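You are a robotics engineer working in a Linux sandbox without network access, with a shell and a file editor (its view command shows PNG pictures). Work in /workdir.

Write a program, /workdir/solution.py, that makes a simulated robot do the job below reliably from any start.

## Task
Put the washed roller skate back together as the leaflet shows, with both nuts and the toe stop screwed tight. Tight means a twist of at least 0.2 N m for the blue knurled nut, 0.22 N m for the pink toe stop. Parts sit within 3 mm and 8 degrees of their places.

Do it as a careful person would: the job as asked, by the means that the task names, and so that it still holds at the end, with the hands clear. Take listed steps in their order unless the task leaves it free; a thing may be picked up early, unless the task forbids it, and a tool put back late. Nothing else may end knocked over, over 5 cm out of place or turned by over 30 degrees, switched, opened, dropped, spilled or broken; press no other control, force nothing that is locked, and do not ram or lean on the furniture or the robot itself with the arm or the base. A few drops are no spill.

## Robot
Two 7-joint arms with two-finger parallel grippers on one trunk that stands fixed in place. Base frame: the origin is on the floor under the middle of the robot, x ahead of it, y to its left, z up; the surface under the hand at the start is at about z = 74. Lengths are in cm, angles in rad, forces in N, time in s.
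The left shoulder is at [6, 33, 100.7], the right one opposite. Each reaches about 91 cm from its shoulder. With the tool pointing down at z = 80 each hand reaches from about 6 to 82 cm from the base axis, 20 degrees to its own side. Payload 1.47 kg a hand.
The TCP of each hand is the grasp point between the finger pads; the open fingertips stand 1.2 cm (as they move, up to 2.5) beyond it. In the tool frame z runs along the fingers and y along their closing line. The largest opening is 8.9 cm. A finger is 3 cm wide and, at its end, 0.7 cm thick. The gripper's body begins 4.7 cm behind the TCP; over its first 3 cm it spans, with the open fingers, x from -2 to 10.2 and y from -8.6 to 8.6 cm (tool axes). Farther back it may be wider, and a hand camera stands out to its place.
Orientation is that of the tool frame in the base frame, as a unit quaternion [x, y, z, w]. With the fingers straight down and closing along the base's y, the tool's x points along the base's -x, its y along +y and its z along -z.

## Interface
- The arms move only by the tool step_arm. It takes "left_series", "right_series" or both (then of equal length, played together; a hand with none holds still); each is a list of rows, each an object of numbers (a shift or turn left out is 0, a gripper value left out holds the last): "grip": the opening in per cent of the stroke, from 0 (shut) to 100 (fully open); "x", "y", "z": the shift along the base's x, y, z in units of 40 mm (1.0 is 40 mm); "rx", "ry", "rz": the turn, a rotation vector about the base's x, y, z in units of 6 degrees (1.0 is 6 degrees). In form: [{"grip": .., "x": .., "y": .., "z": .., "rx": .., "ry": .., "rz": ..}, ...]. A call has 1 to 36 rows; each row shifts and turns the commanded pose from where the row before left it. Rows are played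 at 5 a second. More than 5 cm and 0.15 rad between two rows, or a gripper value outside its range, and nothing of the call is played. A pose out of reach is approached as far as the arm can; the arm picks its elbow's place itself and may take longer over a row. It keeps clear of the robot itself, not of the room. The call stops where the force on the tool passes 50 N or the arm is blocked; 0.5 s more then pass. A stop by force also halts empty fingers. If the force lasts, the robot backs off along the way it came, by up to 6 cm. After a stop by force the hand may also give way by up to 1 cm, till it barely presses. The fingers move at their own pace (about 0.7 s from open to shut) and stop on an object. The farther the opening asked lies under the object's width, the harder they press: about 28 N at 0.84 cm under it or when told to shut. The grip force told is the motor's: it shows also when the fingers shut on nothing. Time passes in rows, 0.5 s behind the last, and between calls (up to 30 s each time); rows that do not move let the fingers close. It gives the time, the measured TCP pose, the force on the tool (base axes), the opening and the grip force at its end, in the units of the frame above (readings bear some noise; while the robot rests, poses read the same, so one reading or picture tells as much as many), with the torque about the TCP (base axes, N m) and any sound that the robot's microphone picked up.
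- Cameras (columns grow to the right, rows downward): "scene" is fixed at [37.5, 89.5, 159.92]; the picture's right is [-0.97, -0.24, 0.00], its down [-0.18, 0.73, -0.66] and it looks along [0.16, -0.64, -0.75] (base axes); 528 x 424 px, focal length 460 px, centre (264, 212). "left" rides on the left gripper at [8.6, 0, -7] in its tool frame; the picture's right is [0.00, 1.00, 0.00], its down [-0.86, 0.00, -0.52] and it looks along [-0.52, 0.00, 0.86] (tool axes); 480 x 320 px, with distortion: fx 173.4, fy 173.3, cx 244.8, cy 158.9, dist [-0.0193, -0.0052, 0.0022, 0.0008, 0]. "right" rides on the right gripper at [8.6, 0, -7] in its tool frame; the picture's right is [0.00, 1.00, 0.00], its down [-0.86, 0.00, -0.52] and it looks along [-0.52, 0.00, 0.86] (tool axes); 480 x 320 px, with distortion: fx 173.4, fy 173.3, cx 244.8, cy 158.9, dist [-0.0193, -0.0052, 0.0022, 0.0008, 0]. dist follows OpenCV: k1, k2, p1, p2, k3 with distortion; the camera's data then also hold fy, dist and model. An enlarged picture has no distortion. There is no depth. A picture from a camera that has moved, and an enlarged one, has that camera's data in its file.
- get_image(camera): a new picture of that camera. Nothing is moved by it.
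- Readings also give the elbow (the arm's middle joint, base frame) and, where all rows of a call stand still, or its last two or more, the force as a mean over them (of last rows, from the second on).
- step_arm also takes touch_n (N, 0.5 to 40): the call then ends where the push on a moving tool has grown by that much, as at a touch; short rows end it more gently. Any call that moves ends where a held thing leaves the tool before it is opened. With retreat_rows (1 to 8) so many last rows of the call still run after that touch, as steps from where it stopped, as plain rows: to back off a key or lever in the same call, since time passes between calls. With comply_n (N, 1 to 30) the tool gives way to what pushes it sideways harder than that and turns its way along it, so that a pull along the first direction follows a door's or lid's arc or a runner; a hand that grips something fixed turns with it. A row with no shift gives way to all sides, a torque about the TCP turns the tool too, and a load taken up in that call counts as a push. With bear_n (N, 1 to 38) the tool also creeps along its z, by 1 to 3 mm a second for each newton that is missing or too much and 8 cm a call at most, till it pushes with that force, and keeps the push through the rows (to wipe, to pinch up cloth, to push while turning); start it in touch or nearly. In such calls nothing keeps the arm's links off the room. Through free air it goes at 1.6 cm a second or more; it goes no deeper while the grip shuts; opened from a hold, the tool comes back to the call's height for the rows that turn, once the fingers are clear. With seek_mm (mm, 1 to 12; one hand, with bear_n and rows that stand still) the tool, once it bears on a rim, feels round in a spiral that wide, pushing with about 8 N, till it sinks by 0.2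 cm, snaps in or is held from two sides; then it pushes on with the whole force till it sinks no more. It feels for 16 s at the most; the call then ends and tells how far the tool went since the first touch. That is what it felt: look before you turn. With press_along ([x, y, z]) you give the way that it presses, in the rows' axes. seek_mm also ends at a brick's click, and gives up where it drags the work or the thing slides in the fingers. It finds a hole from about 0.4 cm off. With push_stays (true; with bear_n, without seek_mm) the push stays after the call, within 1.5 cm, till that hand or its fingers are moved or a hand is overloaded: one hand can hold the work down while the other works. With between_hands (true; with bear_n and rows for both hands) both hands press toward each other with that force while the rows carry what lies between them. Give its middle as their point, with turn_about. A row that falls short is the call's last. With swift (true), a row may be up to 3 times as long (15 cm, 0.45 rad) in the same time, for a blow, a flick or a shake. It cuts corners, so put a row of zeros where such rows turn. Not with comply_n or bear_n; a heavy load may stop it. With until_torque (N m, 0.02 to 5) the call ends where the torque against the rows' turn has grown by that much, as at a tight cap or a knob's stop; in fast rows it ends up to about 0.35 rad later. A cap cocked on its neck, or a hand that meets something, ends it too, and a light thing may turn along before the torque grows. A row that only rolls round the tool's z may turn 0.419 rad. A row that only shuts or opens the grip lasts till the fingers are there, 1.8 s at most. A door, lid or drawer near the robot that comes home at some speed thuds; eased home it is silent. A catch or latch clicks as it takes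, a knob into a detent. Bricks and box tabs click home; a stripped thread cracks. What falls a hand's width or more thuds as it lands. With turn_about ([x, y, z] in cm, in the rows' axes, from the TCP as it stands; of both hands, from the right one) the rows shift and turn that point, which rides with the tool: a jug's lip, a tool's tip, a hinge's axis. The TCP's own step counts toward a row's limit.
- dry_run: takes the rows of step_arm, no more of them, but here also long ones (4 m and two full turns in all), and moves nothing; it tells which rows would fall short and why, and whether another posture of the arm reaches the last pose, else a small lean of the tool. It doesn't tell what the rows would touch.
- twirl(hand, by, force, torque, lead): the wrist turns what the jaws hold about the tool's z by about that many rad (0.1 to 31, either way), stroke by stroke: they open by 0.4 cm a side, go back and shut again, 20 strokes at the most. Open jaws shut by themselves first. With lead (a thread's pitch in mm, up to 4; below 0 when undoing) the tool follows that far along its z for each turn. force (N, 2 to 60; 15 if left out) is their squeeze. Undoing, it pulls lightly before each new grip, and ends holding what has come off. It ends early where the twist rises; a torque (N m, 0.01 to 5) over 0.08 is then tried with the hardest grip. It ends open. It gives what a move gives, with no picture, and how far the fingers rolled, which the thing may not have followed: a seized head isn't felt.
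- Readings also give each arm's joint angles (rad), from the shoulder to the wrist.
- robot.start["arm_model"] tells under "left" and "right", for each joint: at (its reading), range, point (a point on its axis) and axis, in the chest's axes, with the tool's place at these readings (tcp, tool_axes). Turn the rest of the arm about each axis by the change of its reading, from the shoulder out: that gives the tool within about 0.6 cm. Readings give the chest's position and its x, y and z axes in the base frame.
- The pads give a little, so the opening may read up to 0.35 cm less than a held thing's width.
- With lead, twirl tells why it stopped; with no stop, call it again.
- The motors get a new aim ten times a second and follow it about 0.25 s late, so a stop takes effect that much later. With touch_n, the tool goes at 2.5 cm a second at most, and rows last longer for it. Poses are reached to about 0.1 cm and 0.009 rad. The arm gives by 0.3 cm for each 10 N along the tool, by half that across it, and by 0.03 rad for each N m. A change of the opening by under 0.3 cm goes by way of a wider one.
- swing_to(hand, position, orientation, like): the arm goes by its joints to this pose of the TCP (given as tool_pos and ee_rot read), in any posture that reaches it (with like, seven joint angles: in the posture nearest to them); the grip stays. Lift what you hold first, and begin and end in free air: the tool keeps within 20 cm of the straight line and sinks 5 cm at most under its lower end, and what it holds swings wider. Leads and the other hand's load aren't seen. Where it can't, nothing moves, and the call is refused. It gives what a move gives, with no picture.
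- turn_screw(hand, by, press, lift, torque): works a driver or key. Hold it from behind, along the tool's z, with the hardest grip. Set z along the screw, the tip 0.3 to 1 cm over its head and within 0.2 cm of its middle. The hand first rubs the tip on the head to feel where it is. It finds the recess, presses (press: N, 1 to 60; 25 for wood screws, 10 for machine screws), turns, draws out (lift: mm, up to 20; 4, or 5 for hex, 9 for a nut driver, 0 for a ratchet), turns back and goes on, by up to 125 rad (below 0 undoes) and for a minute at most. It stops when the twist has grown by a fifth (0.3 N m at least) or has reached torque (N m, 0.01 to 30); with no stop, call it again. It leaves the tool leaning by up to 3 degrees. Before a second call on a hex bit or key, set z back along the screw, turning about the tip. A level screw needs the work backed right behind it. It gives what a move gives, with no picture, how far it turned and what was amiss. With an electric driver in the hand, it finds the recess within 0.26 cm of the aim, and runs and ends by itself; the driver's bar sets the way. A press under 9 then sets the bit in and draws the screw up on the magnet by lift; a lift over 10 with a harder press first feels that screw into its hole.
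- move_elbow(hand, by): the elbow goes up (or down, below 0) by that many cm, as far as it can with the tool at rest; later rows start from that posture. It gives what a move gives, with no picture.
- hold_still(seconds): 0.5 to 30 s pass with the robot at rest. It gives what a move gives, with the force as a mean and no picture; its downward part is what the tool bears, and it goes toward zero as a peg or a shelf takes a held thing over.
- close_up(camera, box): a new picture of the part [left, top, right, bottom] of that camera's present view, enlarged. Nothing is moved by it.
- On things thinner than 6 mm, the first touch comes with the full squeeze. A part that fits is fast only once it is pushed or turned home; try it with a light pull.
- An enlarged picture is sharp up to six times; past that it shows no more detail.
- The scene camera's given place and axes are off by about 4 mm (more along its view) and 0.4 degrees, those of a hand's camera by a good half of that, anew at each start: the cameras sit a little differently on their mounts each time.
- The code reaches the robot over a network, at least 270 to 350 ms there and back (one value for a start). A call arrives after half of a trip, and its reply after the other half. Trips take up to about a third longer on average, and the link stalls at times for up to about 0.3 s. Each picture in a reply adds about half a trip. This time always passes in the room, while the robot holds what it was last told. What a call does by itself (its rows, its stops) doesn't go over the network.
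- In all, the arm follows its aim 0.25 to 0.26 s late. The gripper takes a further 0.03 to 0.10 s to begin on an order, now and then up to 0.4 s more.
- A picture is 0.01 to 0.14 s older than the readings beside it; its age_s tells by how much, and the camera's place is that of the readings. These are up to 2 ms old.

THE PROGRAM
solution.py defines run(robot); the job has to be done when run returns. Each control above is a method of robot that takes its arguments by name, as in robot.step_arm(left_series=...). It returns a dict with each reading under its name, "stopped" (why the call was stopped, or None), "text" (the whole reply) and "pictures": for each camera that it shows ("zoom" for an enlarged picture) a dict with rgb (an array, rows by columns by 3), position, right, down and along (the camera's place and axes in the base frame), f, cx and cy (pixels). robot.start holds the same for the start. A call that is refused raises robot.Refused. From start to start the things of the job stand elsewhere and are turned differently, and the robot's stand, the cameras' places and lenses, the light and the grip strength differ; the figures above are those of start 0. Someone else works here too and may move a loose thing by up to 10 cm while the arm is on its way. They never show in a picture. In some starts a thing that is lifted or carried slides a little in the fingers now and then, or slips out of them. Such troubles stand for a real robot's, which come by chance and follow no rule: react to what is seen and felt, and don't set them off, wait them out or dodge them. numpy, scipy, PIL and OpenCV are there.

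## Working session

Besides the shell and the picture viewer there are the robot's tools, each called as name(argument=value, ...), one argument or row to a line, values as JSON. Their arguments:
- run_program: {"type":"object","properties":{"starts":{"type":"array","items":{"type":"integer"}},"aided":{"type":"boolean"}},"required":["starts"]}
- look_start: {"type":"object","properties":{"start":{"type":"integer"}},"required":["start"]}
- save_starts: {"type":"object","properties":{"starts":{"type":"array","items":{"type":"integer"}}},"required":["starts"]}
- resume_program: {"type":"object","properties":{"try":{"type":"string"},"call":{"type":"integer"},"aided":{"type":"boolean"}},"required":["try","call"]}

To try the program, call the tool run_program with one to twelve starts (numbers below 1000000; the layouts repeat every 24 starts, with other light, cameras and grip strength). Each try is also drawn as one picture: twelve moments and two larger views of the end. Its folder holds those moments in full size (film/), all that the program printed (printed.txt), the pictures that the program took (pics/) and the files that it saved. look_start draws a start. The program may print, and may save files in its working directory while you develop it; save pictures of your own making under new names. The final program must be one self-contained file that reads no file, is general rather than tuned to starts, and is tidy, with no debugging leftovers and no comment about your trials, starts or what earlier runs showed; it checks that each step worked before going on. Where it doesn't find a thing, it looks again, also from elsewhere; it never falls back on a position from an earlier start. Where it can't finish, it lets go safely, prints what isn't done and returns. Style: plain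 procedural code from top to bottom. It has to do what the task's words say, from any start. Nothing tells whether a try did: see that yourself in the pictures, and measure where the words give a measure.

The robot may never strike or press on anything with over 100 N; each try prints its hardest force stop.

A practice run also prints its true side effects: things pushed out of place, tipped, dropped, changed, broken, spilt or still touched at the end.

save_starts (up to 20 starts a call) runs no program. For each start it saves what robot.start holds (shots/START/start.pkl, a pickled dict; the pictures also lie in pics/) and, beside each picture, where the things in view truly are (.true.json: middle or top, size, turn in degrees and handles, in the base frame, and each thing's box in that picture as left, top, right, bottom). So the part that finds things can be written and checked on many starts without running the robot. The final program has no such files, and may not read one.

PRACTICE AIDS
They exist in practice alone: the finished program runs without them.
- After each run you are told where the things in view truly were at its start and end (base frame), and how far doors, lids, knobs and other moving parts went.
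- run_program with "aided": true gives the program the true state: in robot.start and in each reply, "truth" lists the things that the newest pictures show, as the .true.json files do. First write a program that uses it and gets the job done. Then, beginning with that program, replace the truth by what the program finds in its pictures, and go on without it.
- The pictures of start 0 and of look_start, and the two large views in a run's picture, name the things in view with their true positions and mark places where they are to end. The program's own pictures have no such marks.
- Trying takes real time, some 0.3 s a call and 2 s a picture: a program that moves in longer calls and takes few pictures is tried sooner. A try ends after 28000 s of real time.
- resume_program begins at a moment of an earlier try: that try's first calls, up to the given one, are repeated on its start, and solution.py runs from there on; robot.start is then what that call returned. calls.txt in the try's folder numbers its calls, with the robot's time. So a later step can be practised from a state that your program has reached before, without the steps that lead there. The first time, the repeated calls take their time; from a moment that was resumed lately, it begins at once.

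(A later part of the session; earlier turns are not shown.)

```bash
cd /workdir && ls && wc -l src/*.py && cat build.sh && cat src/10_head.py src/20_arm.py
```

```text
__pycache__
ba0.py
build.sh
dbg.py
dev.py
dev_solution.py
ed.py
fit0.py
fits0.pkl
fits1.pkl
hooks.py
lib.py
m1.py
m2.py
m3.py
m4.py
m5.py
mont.py
o0.txt
o1.txt
pics
rep.py
runs
shots
solution.py
src
src_v1
start0
t1.py
t10.py
t11.py
t12.py
t2.py
t3.py
t4.py
t5.py
t6.py
t7.py
t8.py
t9.py
v
  184 src/10_head.py
  306 src/20_arm.py
  219 src/30_vision.py
  203 src/40_survey.py
  386 src/50_parts.py
  212 src/60_plan.py
  297 src/70_act.py
  146 src/80_steps.py
   34 src/90_run.py
 1987 total
#!/bin/sh
cd /workdir; python3 - <<'P'
import glob
open('lib.py','w').write('\n\n\n'.join(open(f).read().strip('\n') for f in sorted(glob.glob('src/*.py')))+'\n')
P
"""Puts the roller skate together in the leaflet's order.

Lengths are in cm and angles in rad. A pose is a 4 x 4 matrix in the base frame.
"""
from contextlib import suppress
from itertools import product
from types import SimpleNamespace

import cv2
import numpy as np
from numpy.linalg import inv, norm
from scipy.spatial.transform import Rotation

HANDS = ("left", "right")
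EX, EY, EZ = np.eye(3)
TABLE_Z = 74.0
BOARD_Z = 75.0
PEG_Z = 75.8
STROKE = 8.9
WRIST = 24.7  # how far the wrist lies behind the TCP

# Everything that is known about the present run; filled by begin().
world = SimpleNamespace()


class Trouble(Exception):
    """A step did not work as planned."""


class DeadEnd(Trouble):
    """A step cannot be done, however often it is tried."""


def note(*words):
    pass


# ---------------------------------------------------------------- geometry

def unit(v):
    return v / (norm(v, axis=-1, keepdims=True) + 1e-12)


def wrap(angle):
    return (angle + np.pi) % (2 * np.pi) - np.pi


def shift(x=0.0, y=0.0, z=0.0):
    pose = np.eye(4)
    pose[:3, 3] = x, y, z
    return pose


def spin(rotvec):
    pose = np.eye(4)
    pose[:3, :3] = cv2.Rodrigues(np.array(rotvec, float))[0]
    return pose


def rotvec_of(pose):
    return Rotation.from_matrix(pose[..., :3, :3]).as_rotvec()


def place(pose, points):
    """Points given in the frame of a pose (or of many), in the outer frame."""
    points = np.asarray(points, float)
    if pose.ndim == 2:
        return points @ pose[:3, :3].T + pose[:3, 3]
    return points @ pose[:, :3, :3].transpose(0, 2, 1) + pose[:, None, :3, 3]


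def tipped(axis):
    """The least turn that takes the vertical to this axis."""
    hinge = np.cross(EZ, axis)
    angle = np.arctan2(norm(hinge), axis[2])
    return spin(angle * (unit(hinge) if norm(hinge) > 1e-6 else EX))


def tilt_of(pose):
    return np.arccos(np.clip(pose[2, 2], -1, 1))


def heading(v):
    return np.arctan2(v[..., 1], v[..., 0])


def nudged(pose, step):
    """The pose shifted by step[:3] and turned about its origin by step[3:]."""
    out = spin(step[3:]) @ pose
    out[:3, 3] = pose[:3, 3] + step[:3]
    return out


def circle(count):
    angles = np.arange(count) * 2 * np.pi / count
    return np.stack([np.cos(angles), np.sin(angles), 0 * angles], 1)


FINGERS_DOWN = spin(np.pi * EX)
CAMERA_MOUNT = np.array([[0, -0.8558, -0.5173, 8.56],
                         [1, 0, 0, 0],
                         [0, -0.5173, 0.8558, -7.05],
                         [0, 0, 0, 1]])


# ---------------------------------------------------------------- shapes

def lathe(side, bore=(0.0, 0.0), pose=np.eye(4), smooth=False):
    """A round piece: (radius, z) of its side from the foot up, and its bore at both ends."""
    side = np.array(side, float)
    profile = np.vstack([[bore[0], side[0, 1]], side, [bore[1], side[-1, 1]]])
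    sharp = np.r_[bore[0] > 0, [not smooth] * len(side), bore[1] > 0]
    return SimpleNamespace(profile=profile, sharp=sharp, pose=pose, back=inv(pose),
                           radius=side[:, 0].max(), low=side[0, 1], high=side[-1, 1])


def bevelled(radius, low, high, bevel):
    return [(radius - bevel, low), (radius, low + bevel),
            (radius, high - bevel), (radius - bevel, high)]


def rounded(radius, low, high, lower, upper):
    arc = [(np.sin(a), np.cos(a)) for a in np.linspace(0, np.pi / 2, 5)]
    return ([(radius - lower * (1 - s), low + lower * (1 - c)) for s, c in arc]
            + [(radius - upper * (1 - c), high - upper * (1 - s)) for s, c in arc])


# The skate's origin lies between the kingpins, level with their seats; x points to the toe.
SEAT_Z = 88.9
KINGPIN_X, SOCKET_X, STUD_X = 5.1, 8.7, 12.6
KINGPIN_TOP, STUD_TOP = 4.98, 1.7

# A truck's origin is the middle of its axle (y); x points from the ring to the pivot pin.
RING_TOP = np.array([-2.32, 0, -1.46])
PIVOT_TIP = np.array([1.28, 0, -3.76])
WHEEL_Y, WHEEL_RADIUS = 5.33, 2.7

SHAPES = {
    "washer": [lathe(bevelled(1.28, -0.2, 0.2, 0.08), (0.52, 0.52), smooth=True)],
    "barrel": [lathe(bevelled(1.24, -0.6, 0.6, 0.11), (0.52, 0.52), smooth=True)],
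    "cone": [lathe([(1.2, -0.55), (1.24, -0.45), (1.05, 0.55)], (0.52, 0.52))],
    "cup": [lathe([(0.65, -0.95), (0.69, -0.85), (0.69, 0.95)], (0.0, 0.45))],
    "stop": [lathe([(1.22, -1.35), (1.76, -0.79), (1.86, 1.18), (1.8, 1.3), (1.68, 1.35)],
                   (0.43, 0.0), smooth=True)],
    "nut": [lathe(bevelled(1.24, -0.31, 0.9, 0.07), (0.0, 0.43), smooth=True),
            lathe([(0.76, -0.9), (0.76, -0.31)], (0.43, 0.0))],
    "truck": [lathe([(1.35, -0.6), (1.35, 0)], (0.59, 0.59), shift(*RING_TOP)),
              lathe(rounded(0.37, 0, 1.85, 0.25, 0.01), pose=shift(*PIVOT_TIP), smooth=True),
              lathe([(0.6, -3.7), (0.75, -1.5), (0.75, 1.5), (0.6, 3.7)],
                    pose=spin(np.pi / 2 * EX), smooth=True)]
    + [lathe(rounded(WHEEL_RADIUS, 3.87, 6.79, 0.3, 0.38),
             pose=spin(s * np.pi / 2 * EX), smooth=True) for s in (-1, 1)],
    "skate": [lathe([(0.45, 0), (0.45, 3.74), (0.39, 3.76), (0.39, KINGPIN_TOP - 0.14),
                     (0.29, KINGPIN_TOP)], pose=shift(x)) for x in (KINGPIN_X, -KINGPIN_X)]
    + [lathe([(0.39, 0), (0.39, STUD_TOP - 0.14), (0.29, STUD_TOP)], pose=shift(STUD_X))]
    + [lathe([(1.14, -0.9), (1.08, 0)], (0.0, 0.74), shift(x)) for x in (SOCKET_X, -SOCKET_X)]
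    + [lathe([(1.48, -0.9), (1.24, -0.06)], pose=shift(x))
       for x in (KINGPIN_X, -KINGPIN_X, STUD_X)],
}
SHAPES["wheels"] = SHAPES["truck"][3:]


def on_kingpins(z):
    return [shift(KINGPIN_X, 0, z), shift(-KINGPIN_X, 0, z)]


# The leaflet's steps: a name, the kind of part, and its places in the skate's frame.
STEPS = [("lower washers", "washer", [shift(STUD_X, 0, 0.2)] + on_kingpins(0.2)),
         ("toe stop", "stop", [shift(STUD_X, 0, 1.75)]),
         ("pivot cups", "cup", [shift(SOCKET_X, 0, 0.1), shift(-SOCKET_X, 0, 0.1)]),
         ("yellow cushions", "barrel", on_kingpins(1.0)),
         ("trucks", "truck", [spin(half * EZ) @ shift(KINGPIN_X, 0, 2.2) @ shift(*-RING_TOP)
                              for half in (0, np.pi)]),
         ("red cushions", "cone", on_kingpins(2.78)),
         ("upper washers", "washer", on_kingpins(3.56)),
         ("nuts", "nut", on_kingpins(4.68))]


def places_of(kind):
    return [goal for _, step_kind, goals in STEPS for goal in goals if step_kind == kind]


def open_places(goals):
    return [goal for goal in goals if not any(part.goal is goal for part in world.mounted)]
# ---------------------------------------------------------------- the arms' model

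def arm_frames(hand, joints):
    """For rows of joint angles: the tool's poses, and a point and an axis of each joint."""
    model = world.arm[hand]
    link = np.tile(world.chest, (len(joints), 1, 1))
    points, axes = [], []
    for k in range(7):
        point, axis = model["point"][k], unit(model["axis"][k])
        points.append(link[:, :3, :3] @ point + link[:, :3, 3])
        axes.append(link[:, :3, :3] @ axis)
        step = np.tile(np.eye(4), (len(joints), 1, 1))
        step[:, :3, :3] = Rotation.from_rotvec(
            np.outer(joints[:, k] - model["at"][k], axis)).as_matrix()
        step[:, :3, 3] = point - step[:, :3, :3] @ point
        link = link @ step
    tool = shift(*model["tcp"])
    tool[:3, :3] = model["tool_axes"].T
    return link @ tool, np.stack(points, 1), np.stack(axes, 1)


def shoulder(hand):
    return place(world.chest, world.arm[hand]["point"][0])


def mirror(hand):
    """The left arm's rolling joints count the other way round."""
    return -1.0 if hand == "left" else 1.0


def solve_arm(hand, tools, joints=None, rounds=25):
    """Joint angles for tool poses, and whether they reach them with some room to spare."""
    if joints is None:
        bearing = heading(tools[:, :3, 3] - WRIST * tools[:, :3, 2] - shoulder(hand))
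        yaw = np.arctan2(tools[:, 1, 0] + tools[:, 0, 1], tools[:, 0, 0] - tools[:, 1, 1])
        joints = np.tile([0.0, 0.5, 0.0, 1.6, 0.0, 1.04, 0.0], (len(tools), 1))
        joints[:, 0] = mirror(hand) * bearing
        joints[:, 6] = mirror(hand) * wrap(bearing - yaw)
    low, high = (world.arm[hand]["range"] + [0.15, -0.15]).T
    low[3] = 0.68
    for _ in range(rounds + 1):
        joints = np.clip(joints, low, high)
        now, points, axes = arm_frames(hand, joints)
        error = np.hstack([(tools[:, :3, 3] - now[:, :3, 3]) / 30,
                           rotvec_of(tools[:, :3, :3] @ now[:, :3, :3].transpose(0, 2, 1))])
        rates = np.concatenate([np.cross(axes, now[:, None, :3, 3] - points) / 30, axes], 2)
        gram = rates.transpose(0, 2, 1) @ rates + 1e-3 * np.eye(6)
        step = (rates @ np.linalg.solve(gram, error[..., None]))[..., 0]
        joints = joints + step / np.maximum(1, abs(step).max(1, keepdims=True) / 0.3)
    return joints, norm(error, axis=1) < 0.003


def fingertip(width):
    """How far the fingertips stand beyond the TCP at this opening."""
    return 2.5 - 0.0265 * max(0.0, width - 2) ** 2


def hand_balls(width):
    """Balls (x, y, z, radius) in the tool frame that fill the gripper and its camera."""
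    tip, pad = fingertip(width), width / 2
    balls = [(0, y, -7.2, 3.0) for y in (-3, 0, 3)] + [(0, y, -11, 4.6) for y in (-1, 1)]
    balls += [(0, 0, z, 4.6) for z in (-16, -21, -25)]
    balls += [(-4.5, 0, -9, 3.1), (-4.5, 0, -11, 3.1), (9.2, 0, -8.2, 2.6), (6.5, 0, -11.5, 2.0)]
    for s in (-1, 1):
        balls += [(x, s * (pad + y), tip, 0) for x in (-1.5, 1.5) for y in (0, 0.7)]
        balls += [(x, s * (pad + 0.35), tip - z, 0.35)
                  for x in (-1.2, -0.4, 0.4, 1.2) for z in (0.35, 1.0)]
        balls += [(x, s * (pad + 0.7), tip - z, 0.8) for x in (-0.75, 0.75) for z in (2.1, 3.4)]
        balls += [(0, s * (pad + 1.1), tip - 4.8, 1.4), (0, s * (pad + 2.9), -5.5, 1.9)]
    return np.array(balls, float)


def arm_balls(hand, joints):
    """The middles of balls that fill the forearm and the wrist, and their radius."""
    _, points, axes = arm_frames(hand, joints)
    wrist, forearm, across = points[:, 5], mirror(hand) * axes[:, 4], axes[:, 5]
    middles = [wrist - d * forearm for d in range(0, 33, 4)]
    middles += [wrist + d * across for d in (-5, 5)]
    middles += [(wrist + points[:, 6]) / 2 + d * across for d in (-2, 2)]
    return np.stack(middles, 1), 4.8


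def block(pose, half, round_=False):
    """An obstacle: a box, or a cylinder round z with half[0] as its radius."""
    return SimpleNamespace(pose=pose, back=inv(pose), half=np.array(half, float), round=round_)


def gaps(middles, radii, blocks):
    """For each row of balls, its least distance to the blocks and the table."""
    least = middles[..., 2] - TABLE_Z
    for item in blocks:
        near = norm(middles - item.pose[:3, 3], axis=-1) - norm(item.half) < least
        local = abs(place(item.back, middles[near]))
        if item.round:
            local[:, 0], local[:, 1] = np.hypot(local[:, 0], local[:, 1]), 0
        local -= item.half
        distance = norm(np.maximum(local, 0), axis=1) + np.minimum(local.max(1), 0)
        least[near] = np.minimum(least[near], distance)
    return (least - radii).min(-1)


def hand_gaps(tools, balls, blocks):
    return gaps(place(tools, balls[:, :3]), balls[:, 3], blocks)


# ---------------------------------------------------------------- moving

def call(name, **arguments):
    try:
        reply = getattr(world.robot, name)(**arguments)
    except world.robot.Refused as refusal:
        raise Trouble("%s was refused: %s" % (name, refusal)) from refusal
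    world.reading.update(reply)
    return reply


def read_tool(hand):
    pose = shift(*world.reading[hand + "_tool_pos"])
    pose[:3, :3] = Rotation.from_quat(world.reading[hand + "_ee_rot"]).as_matrix()
    return pose


def tool_of(hand):
    """The tool's pose, with the reading brought in line with the hand camera's finer one."""
    return shift(*world.bias[hand]) @ read_tool(hand)


def joints_of(hand):
    return np.array(world.reading[hand + "_joint angles"])


def width_of(hand):
    return world.reading[hand + "_gripper_width"]


def row(move=(0, 0, 0), turn=(0, 0, 0), width=None):
    values = np.r_[np.divide(move, 4), np.degrees(turn) / 6]
    out = dict(zip(("x", "y", "z", "rx", "ry", "rz"), values.tolist()))
    if width is not None:
        out["grip"] = float(np.clip(100 * width / STROKE, 0, 100))
    return out


def play(hand, rows, **options):
    """Plays rows; gives the reason if the arm stopped early."""
    for first in range(0, len(rows), 36):
        stopped = call("step_arm", **{hand + "_series": rows[first:first + 36]},
                       **options)["stopped"]
        if stopped:
            return stopped
    return None


def follow(hand, poses, **options):
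    rows = [row(b[:3, 3] - a[:3, 3], rotvec_of(b @ inv(a))) for a, b in zip(poses, poses[1:])]
    return play(hand, rows, **options)


def set_grip(hand, width):
    return play(hand, [row(width=width)])


def line(start, goal, step=3.5, swing=0.0, roll=0.0):
    """Poses from start to goal, a row apart; swing and roll say which way round to turn."""
    rest = rotvec_of(goal @ inv(spin(swing * EZ) @ start @ spin(roll * EZ)))
    move = goal[:3, 3] - start[:3, 3]
    count = max(1, int(np.ceil(norm(move) / step)))
    while True:
        poses = []
        for t in np.linspace(0, 1, count + 1):
            poses.append(spin(t * rest) @ spin(t * swing * EZ) @ start @ spin(t * roll * EZ))
            poses[-1][:3, 3] = start[:3, 3] + t * move
        poses = np.array(poses)
        largest = norm(rotvec_of(poses[1:] @ inv(poses[:-1])), axis=1).max()
        if largest < 0.145:
            return list(poses)
        count = int(count * largest / 0.14) + 1


def glide(hand, goal, step=3.5, **options):
    return follow(hand, line(tool_of(hand), goal, step), **options)


def overhead(hand, tool, height):
    """The pose lifted to this height, and drawn in as far as the arm's reach demands."""
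    lifted = shift(z=max(0.0, height - tool[2, 3])) @ tool
    for _ in range(60):
        to_wrist = lifted[:3, 3] - WRIST * lifted[:3, 2] - shoulder(hand)
        along = to_wrist @ lifted[:3, 2]
        if np.hypot(along, np.sqrt(to_wrist @ to_wrist - along ** 2) - 7.6) < 63.3:
            break
        lifted[:2, 3] -= 0.25 * unit(to_wrist[:2])
    return lifted


DODGES = (0.0, 2.0, 4.5)


def from_skate(point):
    """The level vector to a point from the skate's middle line."""
    along = np.clip(place(inv(world.skate), point)[0], -SOCKET_X, SOCKET_X)
    return (point - place(world.skate, along * EX)) * [1, 1, 0]


def ascent(point, rise, dodge):
    """The shift that lifts by rise from a point, and moves away from the skate by up to dodge."""
    aside = dodge * min(1.0, rise / 6) * unit(from_skate(point)) if dodge else 0.0
    return shift(*aside + rise * EZ)


def climb(hand, tool, height, dodge=0.0):
    """Poses that lead up from the tool's to this height."""
    poses, rise = [tool], height - tool[2, 3]
    for z in np.linspace(0, rise, 2 + int(rise / 3.2))[1:] if rise > 0 else ():
        poses += line(poses[-1], overhead(hand, ascent(tool[:3, 3], z, dodge) @ tool, 0))[1:]
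    return poses


def foresee(hand, poses):
    """The joint angles that the arm will take along these poses, and whether it gets through."""
    joints, track, through = joints_of(hand)[None], [], True
    for pose in poses:
        joints, reached = solve_arm(hand, pose[None], joints, 3)
        track.append(joints[0])
        through = through and (reached[0] or len(track) < 3)
    return np.array(track), through


def judge_route(hand, poses, balls, blocks):
    """A route with the room along each of its rows, its merit and the posture that it ends in."""
    track, through = foresee(hand, poses)
    middles = place(np.array(poses), balls[:, :3])
    middles = np.linspace(middles[:-1], middles[1:], 5, axis=1)
    room = np.minimum(gaps(middles, balls[:, 3], blocks),
                      gaps(*arm_balls(hand, track[1:]), blocks)[:, None])
    needed = 2.0
    for end in (0, -1):
        away = norm((middles - middles[end, end])[..., :2], axis=-1).max(-1)
        needed = np.minimum(needed, min(room[end, end], 1.0) + 0.6 * away)
    return SimpleNamespace(poses=poses, room=room.min(1), joints=track[-1],
                           merit=(room - needed).min() - (0 if through else 1.5),
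                           clear=room.min() > min(0.1, room[0, 0], room[-1, -1]) - 0.1)


def best_route(hand, goal):
    """The way to a pose: straight if that is clear, and else over the skate."""
    blocks, start = obstacles(), tool_of(hand)
    plain = solve_arm(hand, goal[None])[0][0]
    bearings = [heading(p[:3, 3] - WRIST * p[:3, 2] - shoulder(hand)) for p in (start, goal)]
    roll = mirror(hand) * (plain[6] - joints_of(hand)[6])
    balls = np.vstack([hand_balls(width_of(hand)), world.load[hand]])
    hanging = max((balls[:, 3] - balls[:, :3] @ pose[2, :3]).max() for pose in (start, goal))
    legs = [[[pose]] + [climb(hand, pose, SEAT_Z + 8.6 + hanging, dodge)
                        for dodge in (DODGES if world.skate_for and pose[2, 3] < SEAT_Z else (0,))]
            for pose in (start, goal)]
    routes = []
    for up, down in product(*legs):
        across = line(up[-1], down[-1], 3.5, bearings[1] - bearings[0], roll)
        poses = up[len(up) == 1:] + across + down[len(down) == 1:][::-1]
        routes.append(judge_route(hand, poses, balls, blocks))
        if routes[-1].merit > -0.1:
            break
    route = max(routes, key=lambda route: route.merit + 10 * route.clear)
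    route.winding = abs(route.joints[2] - plain[2])
    return route


def drive(hand, route):
    """Follows a route, slowly where it is narrow."""
    if not route.clear:
        raise Trouble("the arm has no clear way")
    poses = route.poses[:1]
    for pose, room in zip(route.poses[1:], route.room):
        poses += line(poses[-1], pose, 1.8)[1:] if room < 1.8 else [pose]
    stopped = follow(hand, poses)
    if stopped:
        raise Trouble("the arm " + stopped)


def unwind(hand):
    """Takes the arm back to its plain posture, with the elbow up and the tool where it is."""
    tool = read_tool(hand)
    plain, reached = solve_arm(hand, tool[None])
    if reached[0]:
        with suppress(Trouble):
            call("swing_to", hand=hand, position=tool[:3, 3].tolist(), like=plain[0].tolist(),
                 orientation=Rotation.from_matrix(tool[:3, :3]).as_quat().tolist())
    note("unwind", hand, reached[0], joints_of(hand) - plain[0])


def travel(hand, goal, width=None):
    """Moves the tool through free air, and gives the fingers this opening."""
    if width is not None and width < width_of(hand) - 0.2:
        set_grip(hand, width)
    route = best_route(hand, goal)
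    if route.winding > (1.0 if len(world.load[hand]) else 0.4):
        drive(hand, best_route(hand, overhead(hand, goal, SEAT_Z + 17)))
        unwind(hand)
        route = best_route(hand, goal)
    note("route", hand, len(route.poses), route.merit, route.room.min(), route.winding) if route.merit < -0.1 else 0
    drive(hand, route)
    miss = inv(goal) @ tool_of(hand)
    if norm(miss[:3, 3]) > 0.9 or norm(rotvec_of(miss)) > 0.08:
        raise Trouble("the arm fell short of its goal")
    if width is not None and width > width_of(hand) + 0.2:
        set_grip(hand, width)
```

```bash
cd /workdir && cat src/60_plan.py
```

```text
# ---------------------------------------------------------------- planning grips

# Where a part is gripped, in its own frame, and how far the fingertips may go past that point.
HOLDS = {"washer": (0.0, (0.25, 0.1)), "barrel": (0.0, (0.35, 0.0)), "cone": (0.0, (0.3, 0.0)),
         "cup": (0.55, (0.4, 0.15)), "nut": (0.45, (0.6, 0.2)), "stop": (0.9, (1.0, 0.4))}
WHEEL_WIDTH = 2.92
THREADED = ("nut", "stop")
HOVER = 3.5
UPSIDE_DOWN = 2.1
# From roomy to cramped: spare, back and dodge as in rate_tools, a turn between TURNS, and a cost.
APPROACHES = [(1.3, HOVER, 0.0, 0.0, 0.0), (1.3, HOVER, 4.5, 0.0, 0.3), (0.7, HOVER, 0.0, 0.13, 1.0),
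              (0.7, HOVER, 2.0, 0.065, 1.0), (0.7, 9.0, 2.0, 0.0, 1.3), (0.45, HOVER, 4.5, 0.195, 1.8)]
TURNS = np.array([spin(k * np.pi / 12 * EZ) for k in range(24)])


def small_grips(kind, width):
    """The ways to hold a small part: the tool's pose on it, the tool's lean, and a merit."""
    height, bites = HOLDS[kind]
    return [(shift(z=height) @ spin(lean * EY) @ FINGERS_DOWN
             @ shift(aside, 0, bite - fingertip(width)),
             lean, 2 * (bite - bites[0]) - abs(lean) - 0.3 * abs(aside) - (abs(aside) > 1))
            for lean in np.radians(range(-60, 61, 10))
            for bite in bites for aside in (-1.2, -0.9, -0.45, 0, 0.45, 0.9, 1.2)]


def truck_grips(width):
    """The same for a truck. It is held by a wheel's faces or, just to move it, by its tread."""
    found, tip = [], fingertip(width)
    for wheel, half in product((-WHEEL_Y, WHEEL_Y), (0, np.pi)):
        base = shift(y=wheel) @ spin(half * EZ)
        if width == WHEEL_WIDTH:
            for lean, aside in product(np.radians(range(-80, 81, 5)), (-1.0, 0, 1.0)):
                tool = base @ spin(lean * EY) @ FINGERS_DOWN @ shift(aside, 0, -tip - 0.85)
                found.append((tool, lean, 0.3 * half - 0.6 * abs(lean) - 0.8 * abs(aside)))
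            continue
        for roll, lean in product(np.radians(range(-60, 61, 10)), np.radians(range(-40, 41, 10))):
            tool = (base @ spin(roll * EY) @ spin(np.pi / 2 * EZ) @ spin(lean * EY) @ FINGERS_DOWN
                    @ shift(z=1.3 - tip))
            found.append((tool, np.pi / 2, -0.6 * abs(lean) - 0.3 * abs(roll)))
    body = hand_balls(width + 1.3)
    room = hand_gaps(shift(z=200) @ np.array([grip[0] for grip in found]), body[body[:, 3] > 1],
                     blocks_of("truck", shift(z=200)))
    return [grip for grip, gap in zip(found, room) if gap > 0.2]


def rate_tools(hand, tools, width, spare, blocks, lift, back=0.0, dodge=0.0):
    """A merit for each tool pose by the room round it; -inf where it is blocked or out of reach.

    The fingers open by spare. The hand comes down past the skate, dodging it by so much,
    then straight down by lift, and then along its fingers by back.
    """
    balls = np.vstack([hand_balls(width + spare), hand_balls(width + 0.3)[12:]])
    body = balls[balls[:, 3] > 1]
    merit = np.zeros(len(tools))
    wrists = tools[:, :3, 3] - WRIST * tools[:, :3, 2]
    alive = np.flatnonzero((norm(wrists - shoulder(hand), axis=1) < 73) & (tools[:, 2, 2] < -0.49))
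    near = [item for item in blocks
            if norm(tools[:, :3, 3] - item.pose[:3, 3], axis=1).min() < 2 * norm(item.half) + 14]
    alive = alive[hand_gaps(tools[alive], balls, []) > 0.06]
    alive = alive[hand_gaps(tools[alive], body[:12], near) > 0.4]
    alive = alive[hand_gaps(tools[alive], balls, near) > 0.06]
    merit[alive] += 2 * np.minimum(hand_gaps(shift(z=0.6) @ tools[alive], balls, near), 0.6)
    least = np.full(len(tools), 2.0)
    for up, out in [(0, 0), (0, back / 2)] + [(z, back) for z in (0, 2, 4, 7, 10, 14)]:
        passing = ascent(tools[:, :3, 3].mean(0), up, dodge) @ tools[alive] @ shift(z=-out)
        least[alive] = np.minimum(least[alive], hand_gaps(passing, body, near))
        alive = alive[(least[alive] > 0.4) & (hand_gaps(passing, balls, near) > 0.06)]
    if len(alive):
        joints, reached = solve_arm(hand, tools[alive], rounds=14)
        reached &= solve_arm(hand, shift(z=lift) @ tools[alive] @ shift(z=-back), joints, 5)[1]
        room = gaps(*arm_balls(hand, joints), blocks)
        merit[alive] += 0.4 * least[alive] + 0.3 * np.minimum(room, 2.5) - 0.05 * abs(joints[:, 6])
        merit[alive] -= np.maximum(0, abs(joints[:, 6]) - 2.4) + 2 * np.maximum(0, 0.9 - joints[:, 3])
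        alive = alive[reached & (room > 0.5)]
    for failed in world.setbacks[hand]:
        merit -= 1.5 * np.exp(-(((tools - failed) * [1, 1, 1, 0.2]) ** 2).sum((1, 2)))
    return np.where(np.isin(np.arange(len(tools)), alive), merit, -np.inf)


def same_poses(kind, pose):
    """The poses that make no difference to a part."""
    return pose[None] if kind == "truck" else pose @ TURNS


def best_tools(hand, poses, held, *room):
    """For each grip, the best tool pose and its merit over several poses of the part."""
    tools = poses @ inv(held)[:, None]
    merit = rate_tools(hand, tools.reshape(-1, 4, 4), *room).reshape(tools.shape[:2])
    best = np.arange(len(held)), merit.argmax(1)
    return tools[best], merit[best]


def rise_for(kind, goal):
    """How far above its place on the skate a part is when it first meets its pin or socket."""
    if kind == "cup":
        return half_height(kind) - goal[2, 3]
    top = STUD_TOP if goal[0, 3] == STUD_X else KINGPIN_TOP
    return top - goal[2, 3] + (0.6 - RING_TOP[2] if kind == "truck" else half_height(kind))


def is_flipped(part):
    return part.kind != "truck" and tilt_of(part.pose) > UPSIDE_DOWN


def ways_to_take(part, width, blocks):
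    """The grips that a hand can get on a part. One that is upside down counts as upright."""
    kind, poses, ways = part.kind, part.pose[None], []
    if kind != "truck":
        axes = [-part.pose[:3, 2] if is_flipped(part) else part.pose[:3, 2]]
        if kind in REVERSIBLE and tilt_of(part.pose) > 1.2:
            axes.append(-axes[0])
        poses = np.vstack([shift(*part.pose[:3, 3]) @ tipped(axis) @ spin(heading(axis) * EZ) @ TURNS
                           for axis in axes])
    grips, leans, merits = map(np.array, zip(*(truck_grips(width) if kind == "truck"
                                               else small_grips(kind, width))))
    for hand in HANDS:
        for spare, back, dodge, twist, cost in APPROACHES:
            turned = poses @ spin(twist * (kind != "truck") * EZ)
            tools, merit = best_tools(hand, turned, inv(grips), width, spare, blocks, 1.0, back, dodge)
            ways += [SimpleNamespace(hand=hand, kind=kind, width=width, spare=spare, back=back,
                                     tool=tools[k], held=inv(grips[k]), lean=leans[k],
                                     merit=merit[k] + merits[k] - cost)
                     for k in np.flatnonzero(np.isfinite(merit))]
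            if (merit + merits).max() > 2.2 - cost:
                break
    return ways


def plans_for(ways, hand, ends, goal, bonus, lift, blocks):
    """Extends those of a hand's grips that can bring the part to one of these poses."""
    ways = [way for way in ways if way.hand == hand]
    if not ways:
        return []
    tools, merits = best_tools(hand, ends, np.array([way.held for way in ways]),
                               ways[0].width, 0.7, blocks, lift)
    return [SimpleNamespace(**{**vars(way), "goal": goal, "end": tool @ way.held,
                               "merit": way.merit + merit + bonus})
            for way, tool, merit in zip(ways, tools, merits) if np.isfinite(merit)]


def best_plan(plans):
    return max(plans, key=lambda plan: plan.merit, default=None)


def free_spots(part):
    """Roomy places on the table from which a hand that reaches the part's place can take it."""
    spots = np.array(list(product(range(32, 70, 2), range(-44, 45, 2), [TABLE_Z + 4])))
    spots = spots[inside(world.table, spots, -9)]
    room = np.full(len(spots), 4 + 1.3 * size_of(part.kind))
    for item in obstacles(part):
        hull = cv2.convexHull(np.float32(corners(item)[:, :2]))
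        margin = 6.0 if corners(item)[:, 2].max() > TABLE_Z + 9 else 0.0
        room = np.minimum(room, [-cv2.pointPolygonTest(hull, (x, y), True) - margin
                                 for x, y, _ in spots])
    takers = {nearer_hand((world.skate @ goal)[:3, 3]) for goal in open_places(places_of(part.kind))}
    strain = {hand: np.maximum(0, abs(norm((spots - shoulder(hand))[:, :2], axis=1) - 52) - 8)
              for hand in HANDS}
    merit = room - 0.4 * np.min([strain[hand] for hand in takers or HANDS], 0)
    merit -= 0.4 * strain[nearer_hand(part.pose[:3, 3])] + 0.01 * norm(spots - part.pose[:3, 3], axis=1)
    chosen = []
    for _ in range(3):
        chosen.append(spots[merit.argmax(), :2])
        merit[norm(spots[:, :2] - chosen[-1], axis=1) < 8] -= 3
    return chosen


def resting(kind, turn, spot):
    """The pose in which a part that is turned like this touches the table at a spot."""
    return shift(*spot, TABLE_Z - lowest_point(kind, turn)[2]) @ turn


def rest_tilts(part):
    """The tilts at which a part may be set down, each with a merit: the more upright the better."""
    if part.kind == "truck":
        return [(-0.34, 0.0)]
    on_side = {"cone": 1.75, "stop": 1.52}.get(part.kind, 1.57)
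    if is_flipped(part):
        tilts = [(np.pi - on_side, 0.0), (0.0, -9.0)]
    else:
        steady = {"cup": [0.0], "nut": [0.0, 0.2], "stop": [0.0, 0.2]}.get(part.kind, [0.0, 0.3, 0.6])
        tilts = [(tilt, -2.5 * tilt) for tilt in steady] + [(on_side, -9.0)] * int(tilt_of(part.pose) > 0.8)
    return tilts + [(-tilt, merit) for tilt, merit in tilts if tilt]


def plan_rest(part, ways):
    """The best way to set a part down in the open, or None."""
    blocks, plans = obstacles(part), []
    for spot in free_spots(part) if ways else ():
        for (tilt, merit), drop, hand in product(rest_tilts(part), (0.0, 0.4), HANDS):
            ends = shift(*spot, drop) @ TURNS @ resting(part.kind, spin(tilt * EY), (0, 0))
            plans += plans_for(ways, hand, ends, None, merit - 3 * drop, 3.0, blocks)
        if plans and best_plan(plans).merit > -3:
            break
    return best_plan(plans)


def grip_width(kind):
    return WHEEL_WIDTH if kind == "truck" else 2 * radius_of(kind)


def plan_move(part, goals):
    """How to take a part: to one of these places if that can be done in one go, else to a rest."""
    kind, blocks, plans = part.kind, obstacles(part), []
    ways = ways_to_take(part, grip_width(kind), blocks)
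    upright = [way for way in ways if abs(way.lean) < 0.6 and not is_flipped(part)]
    for hand, goal in product(HANDS, goals):
        ends = same_poses(kind, world.skate_for[hand] @ goal)
        plans += plans_for(upright, hand, ends, goal, 0.0, rise_for(kind, goal) + 1.0, blocks)
    plan = best_plan(plans) or plan_rest(part, ways)
    if plan is None and kind == "truck":
        return plan_rest(part, ways_to_take(part, 2 * WHEEL_RADIUS, blocks))
    return plan
```

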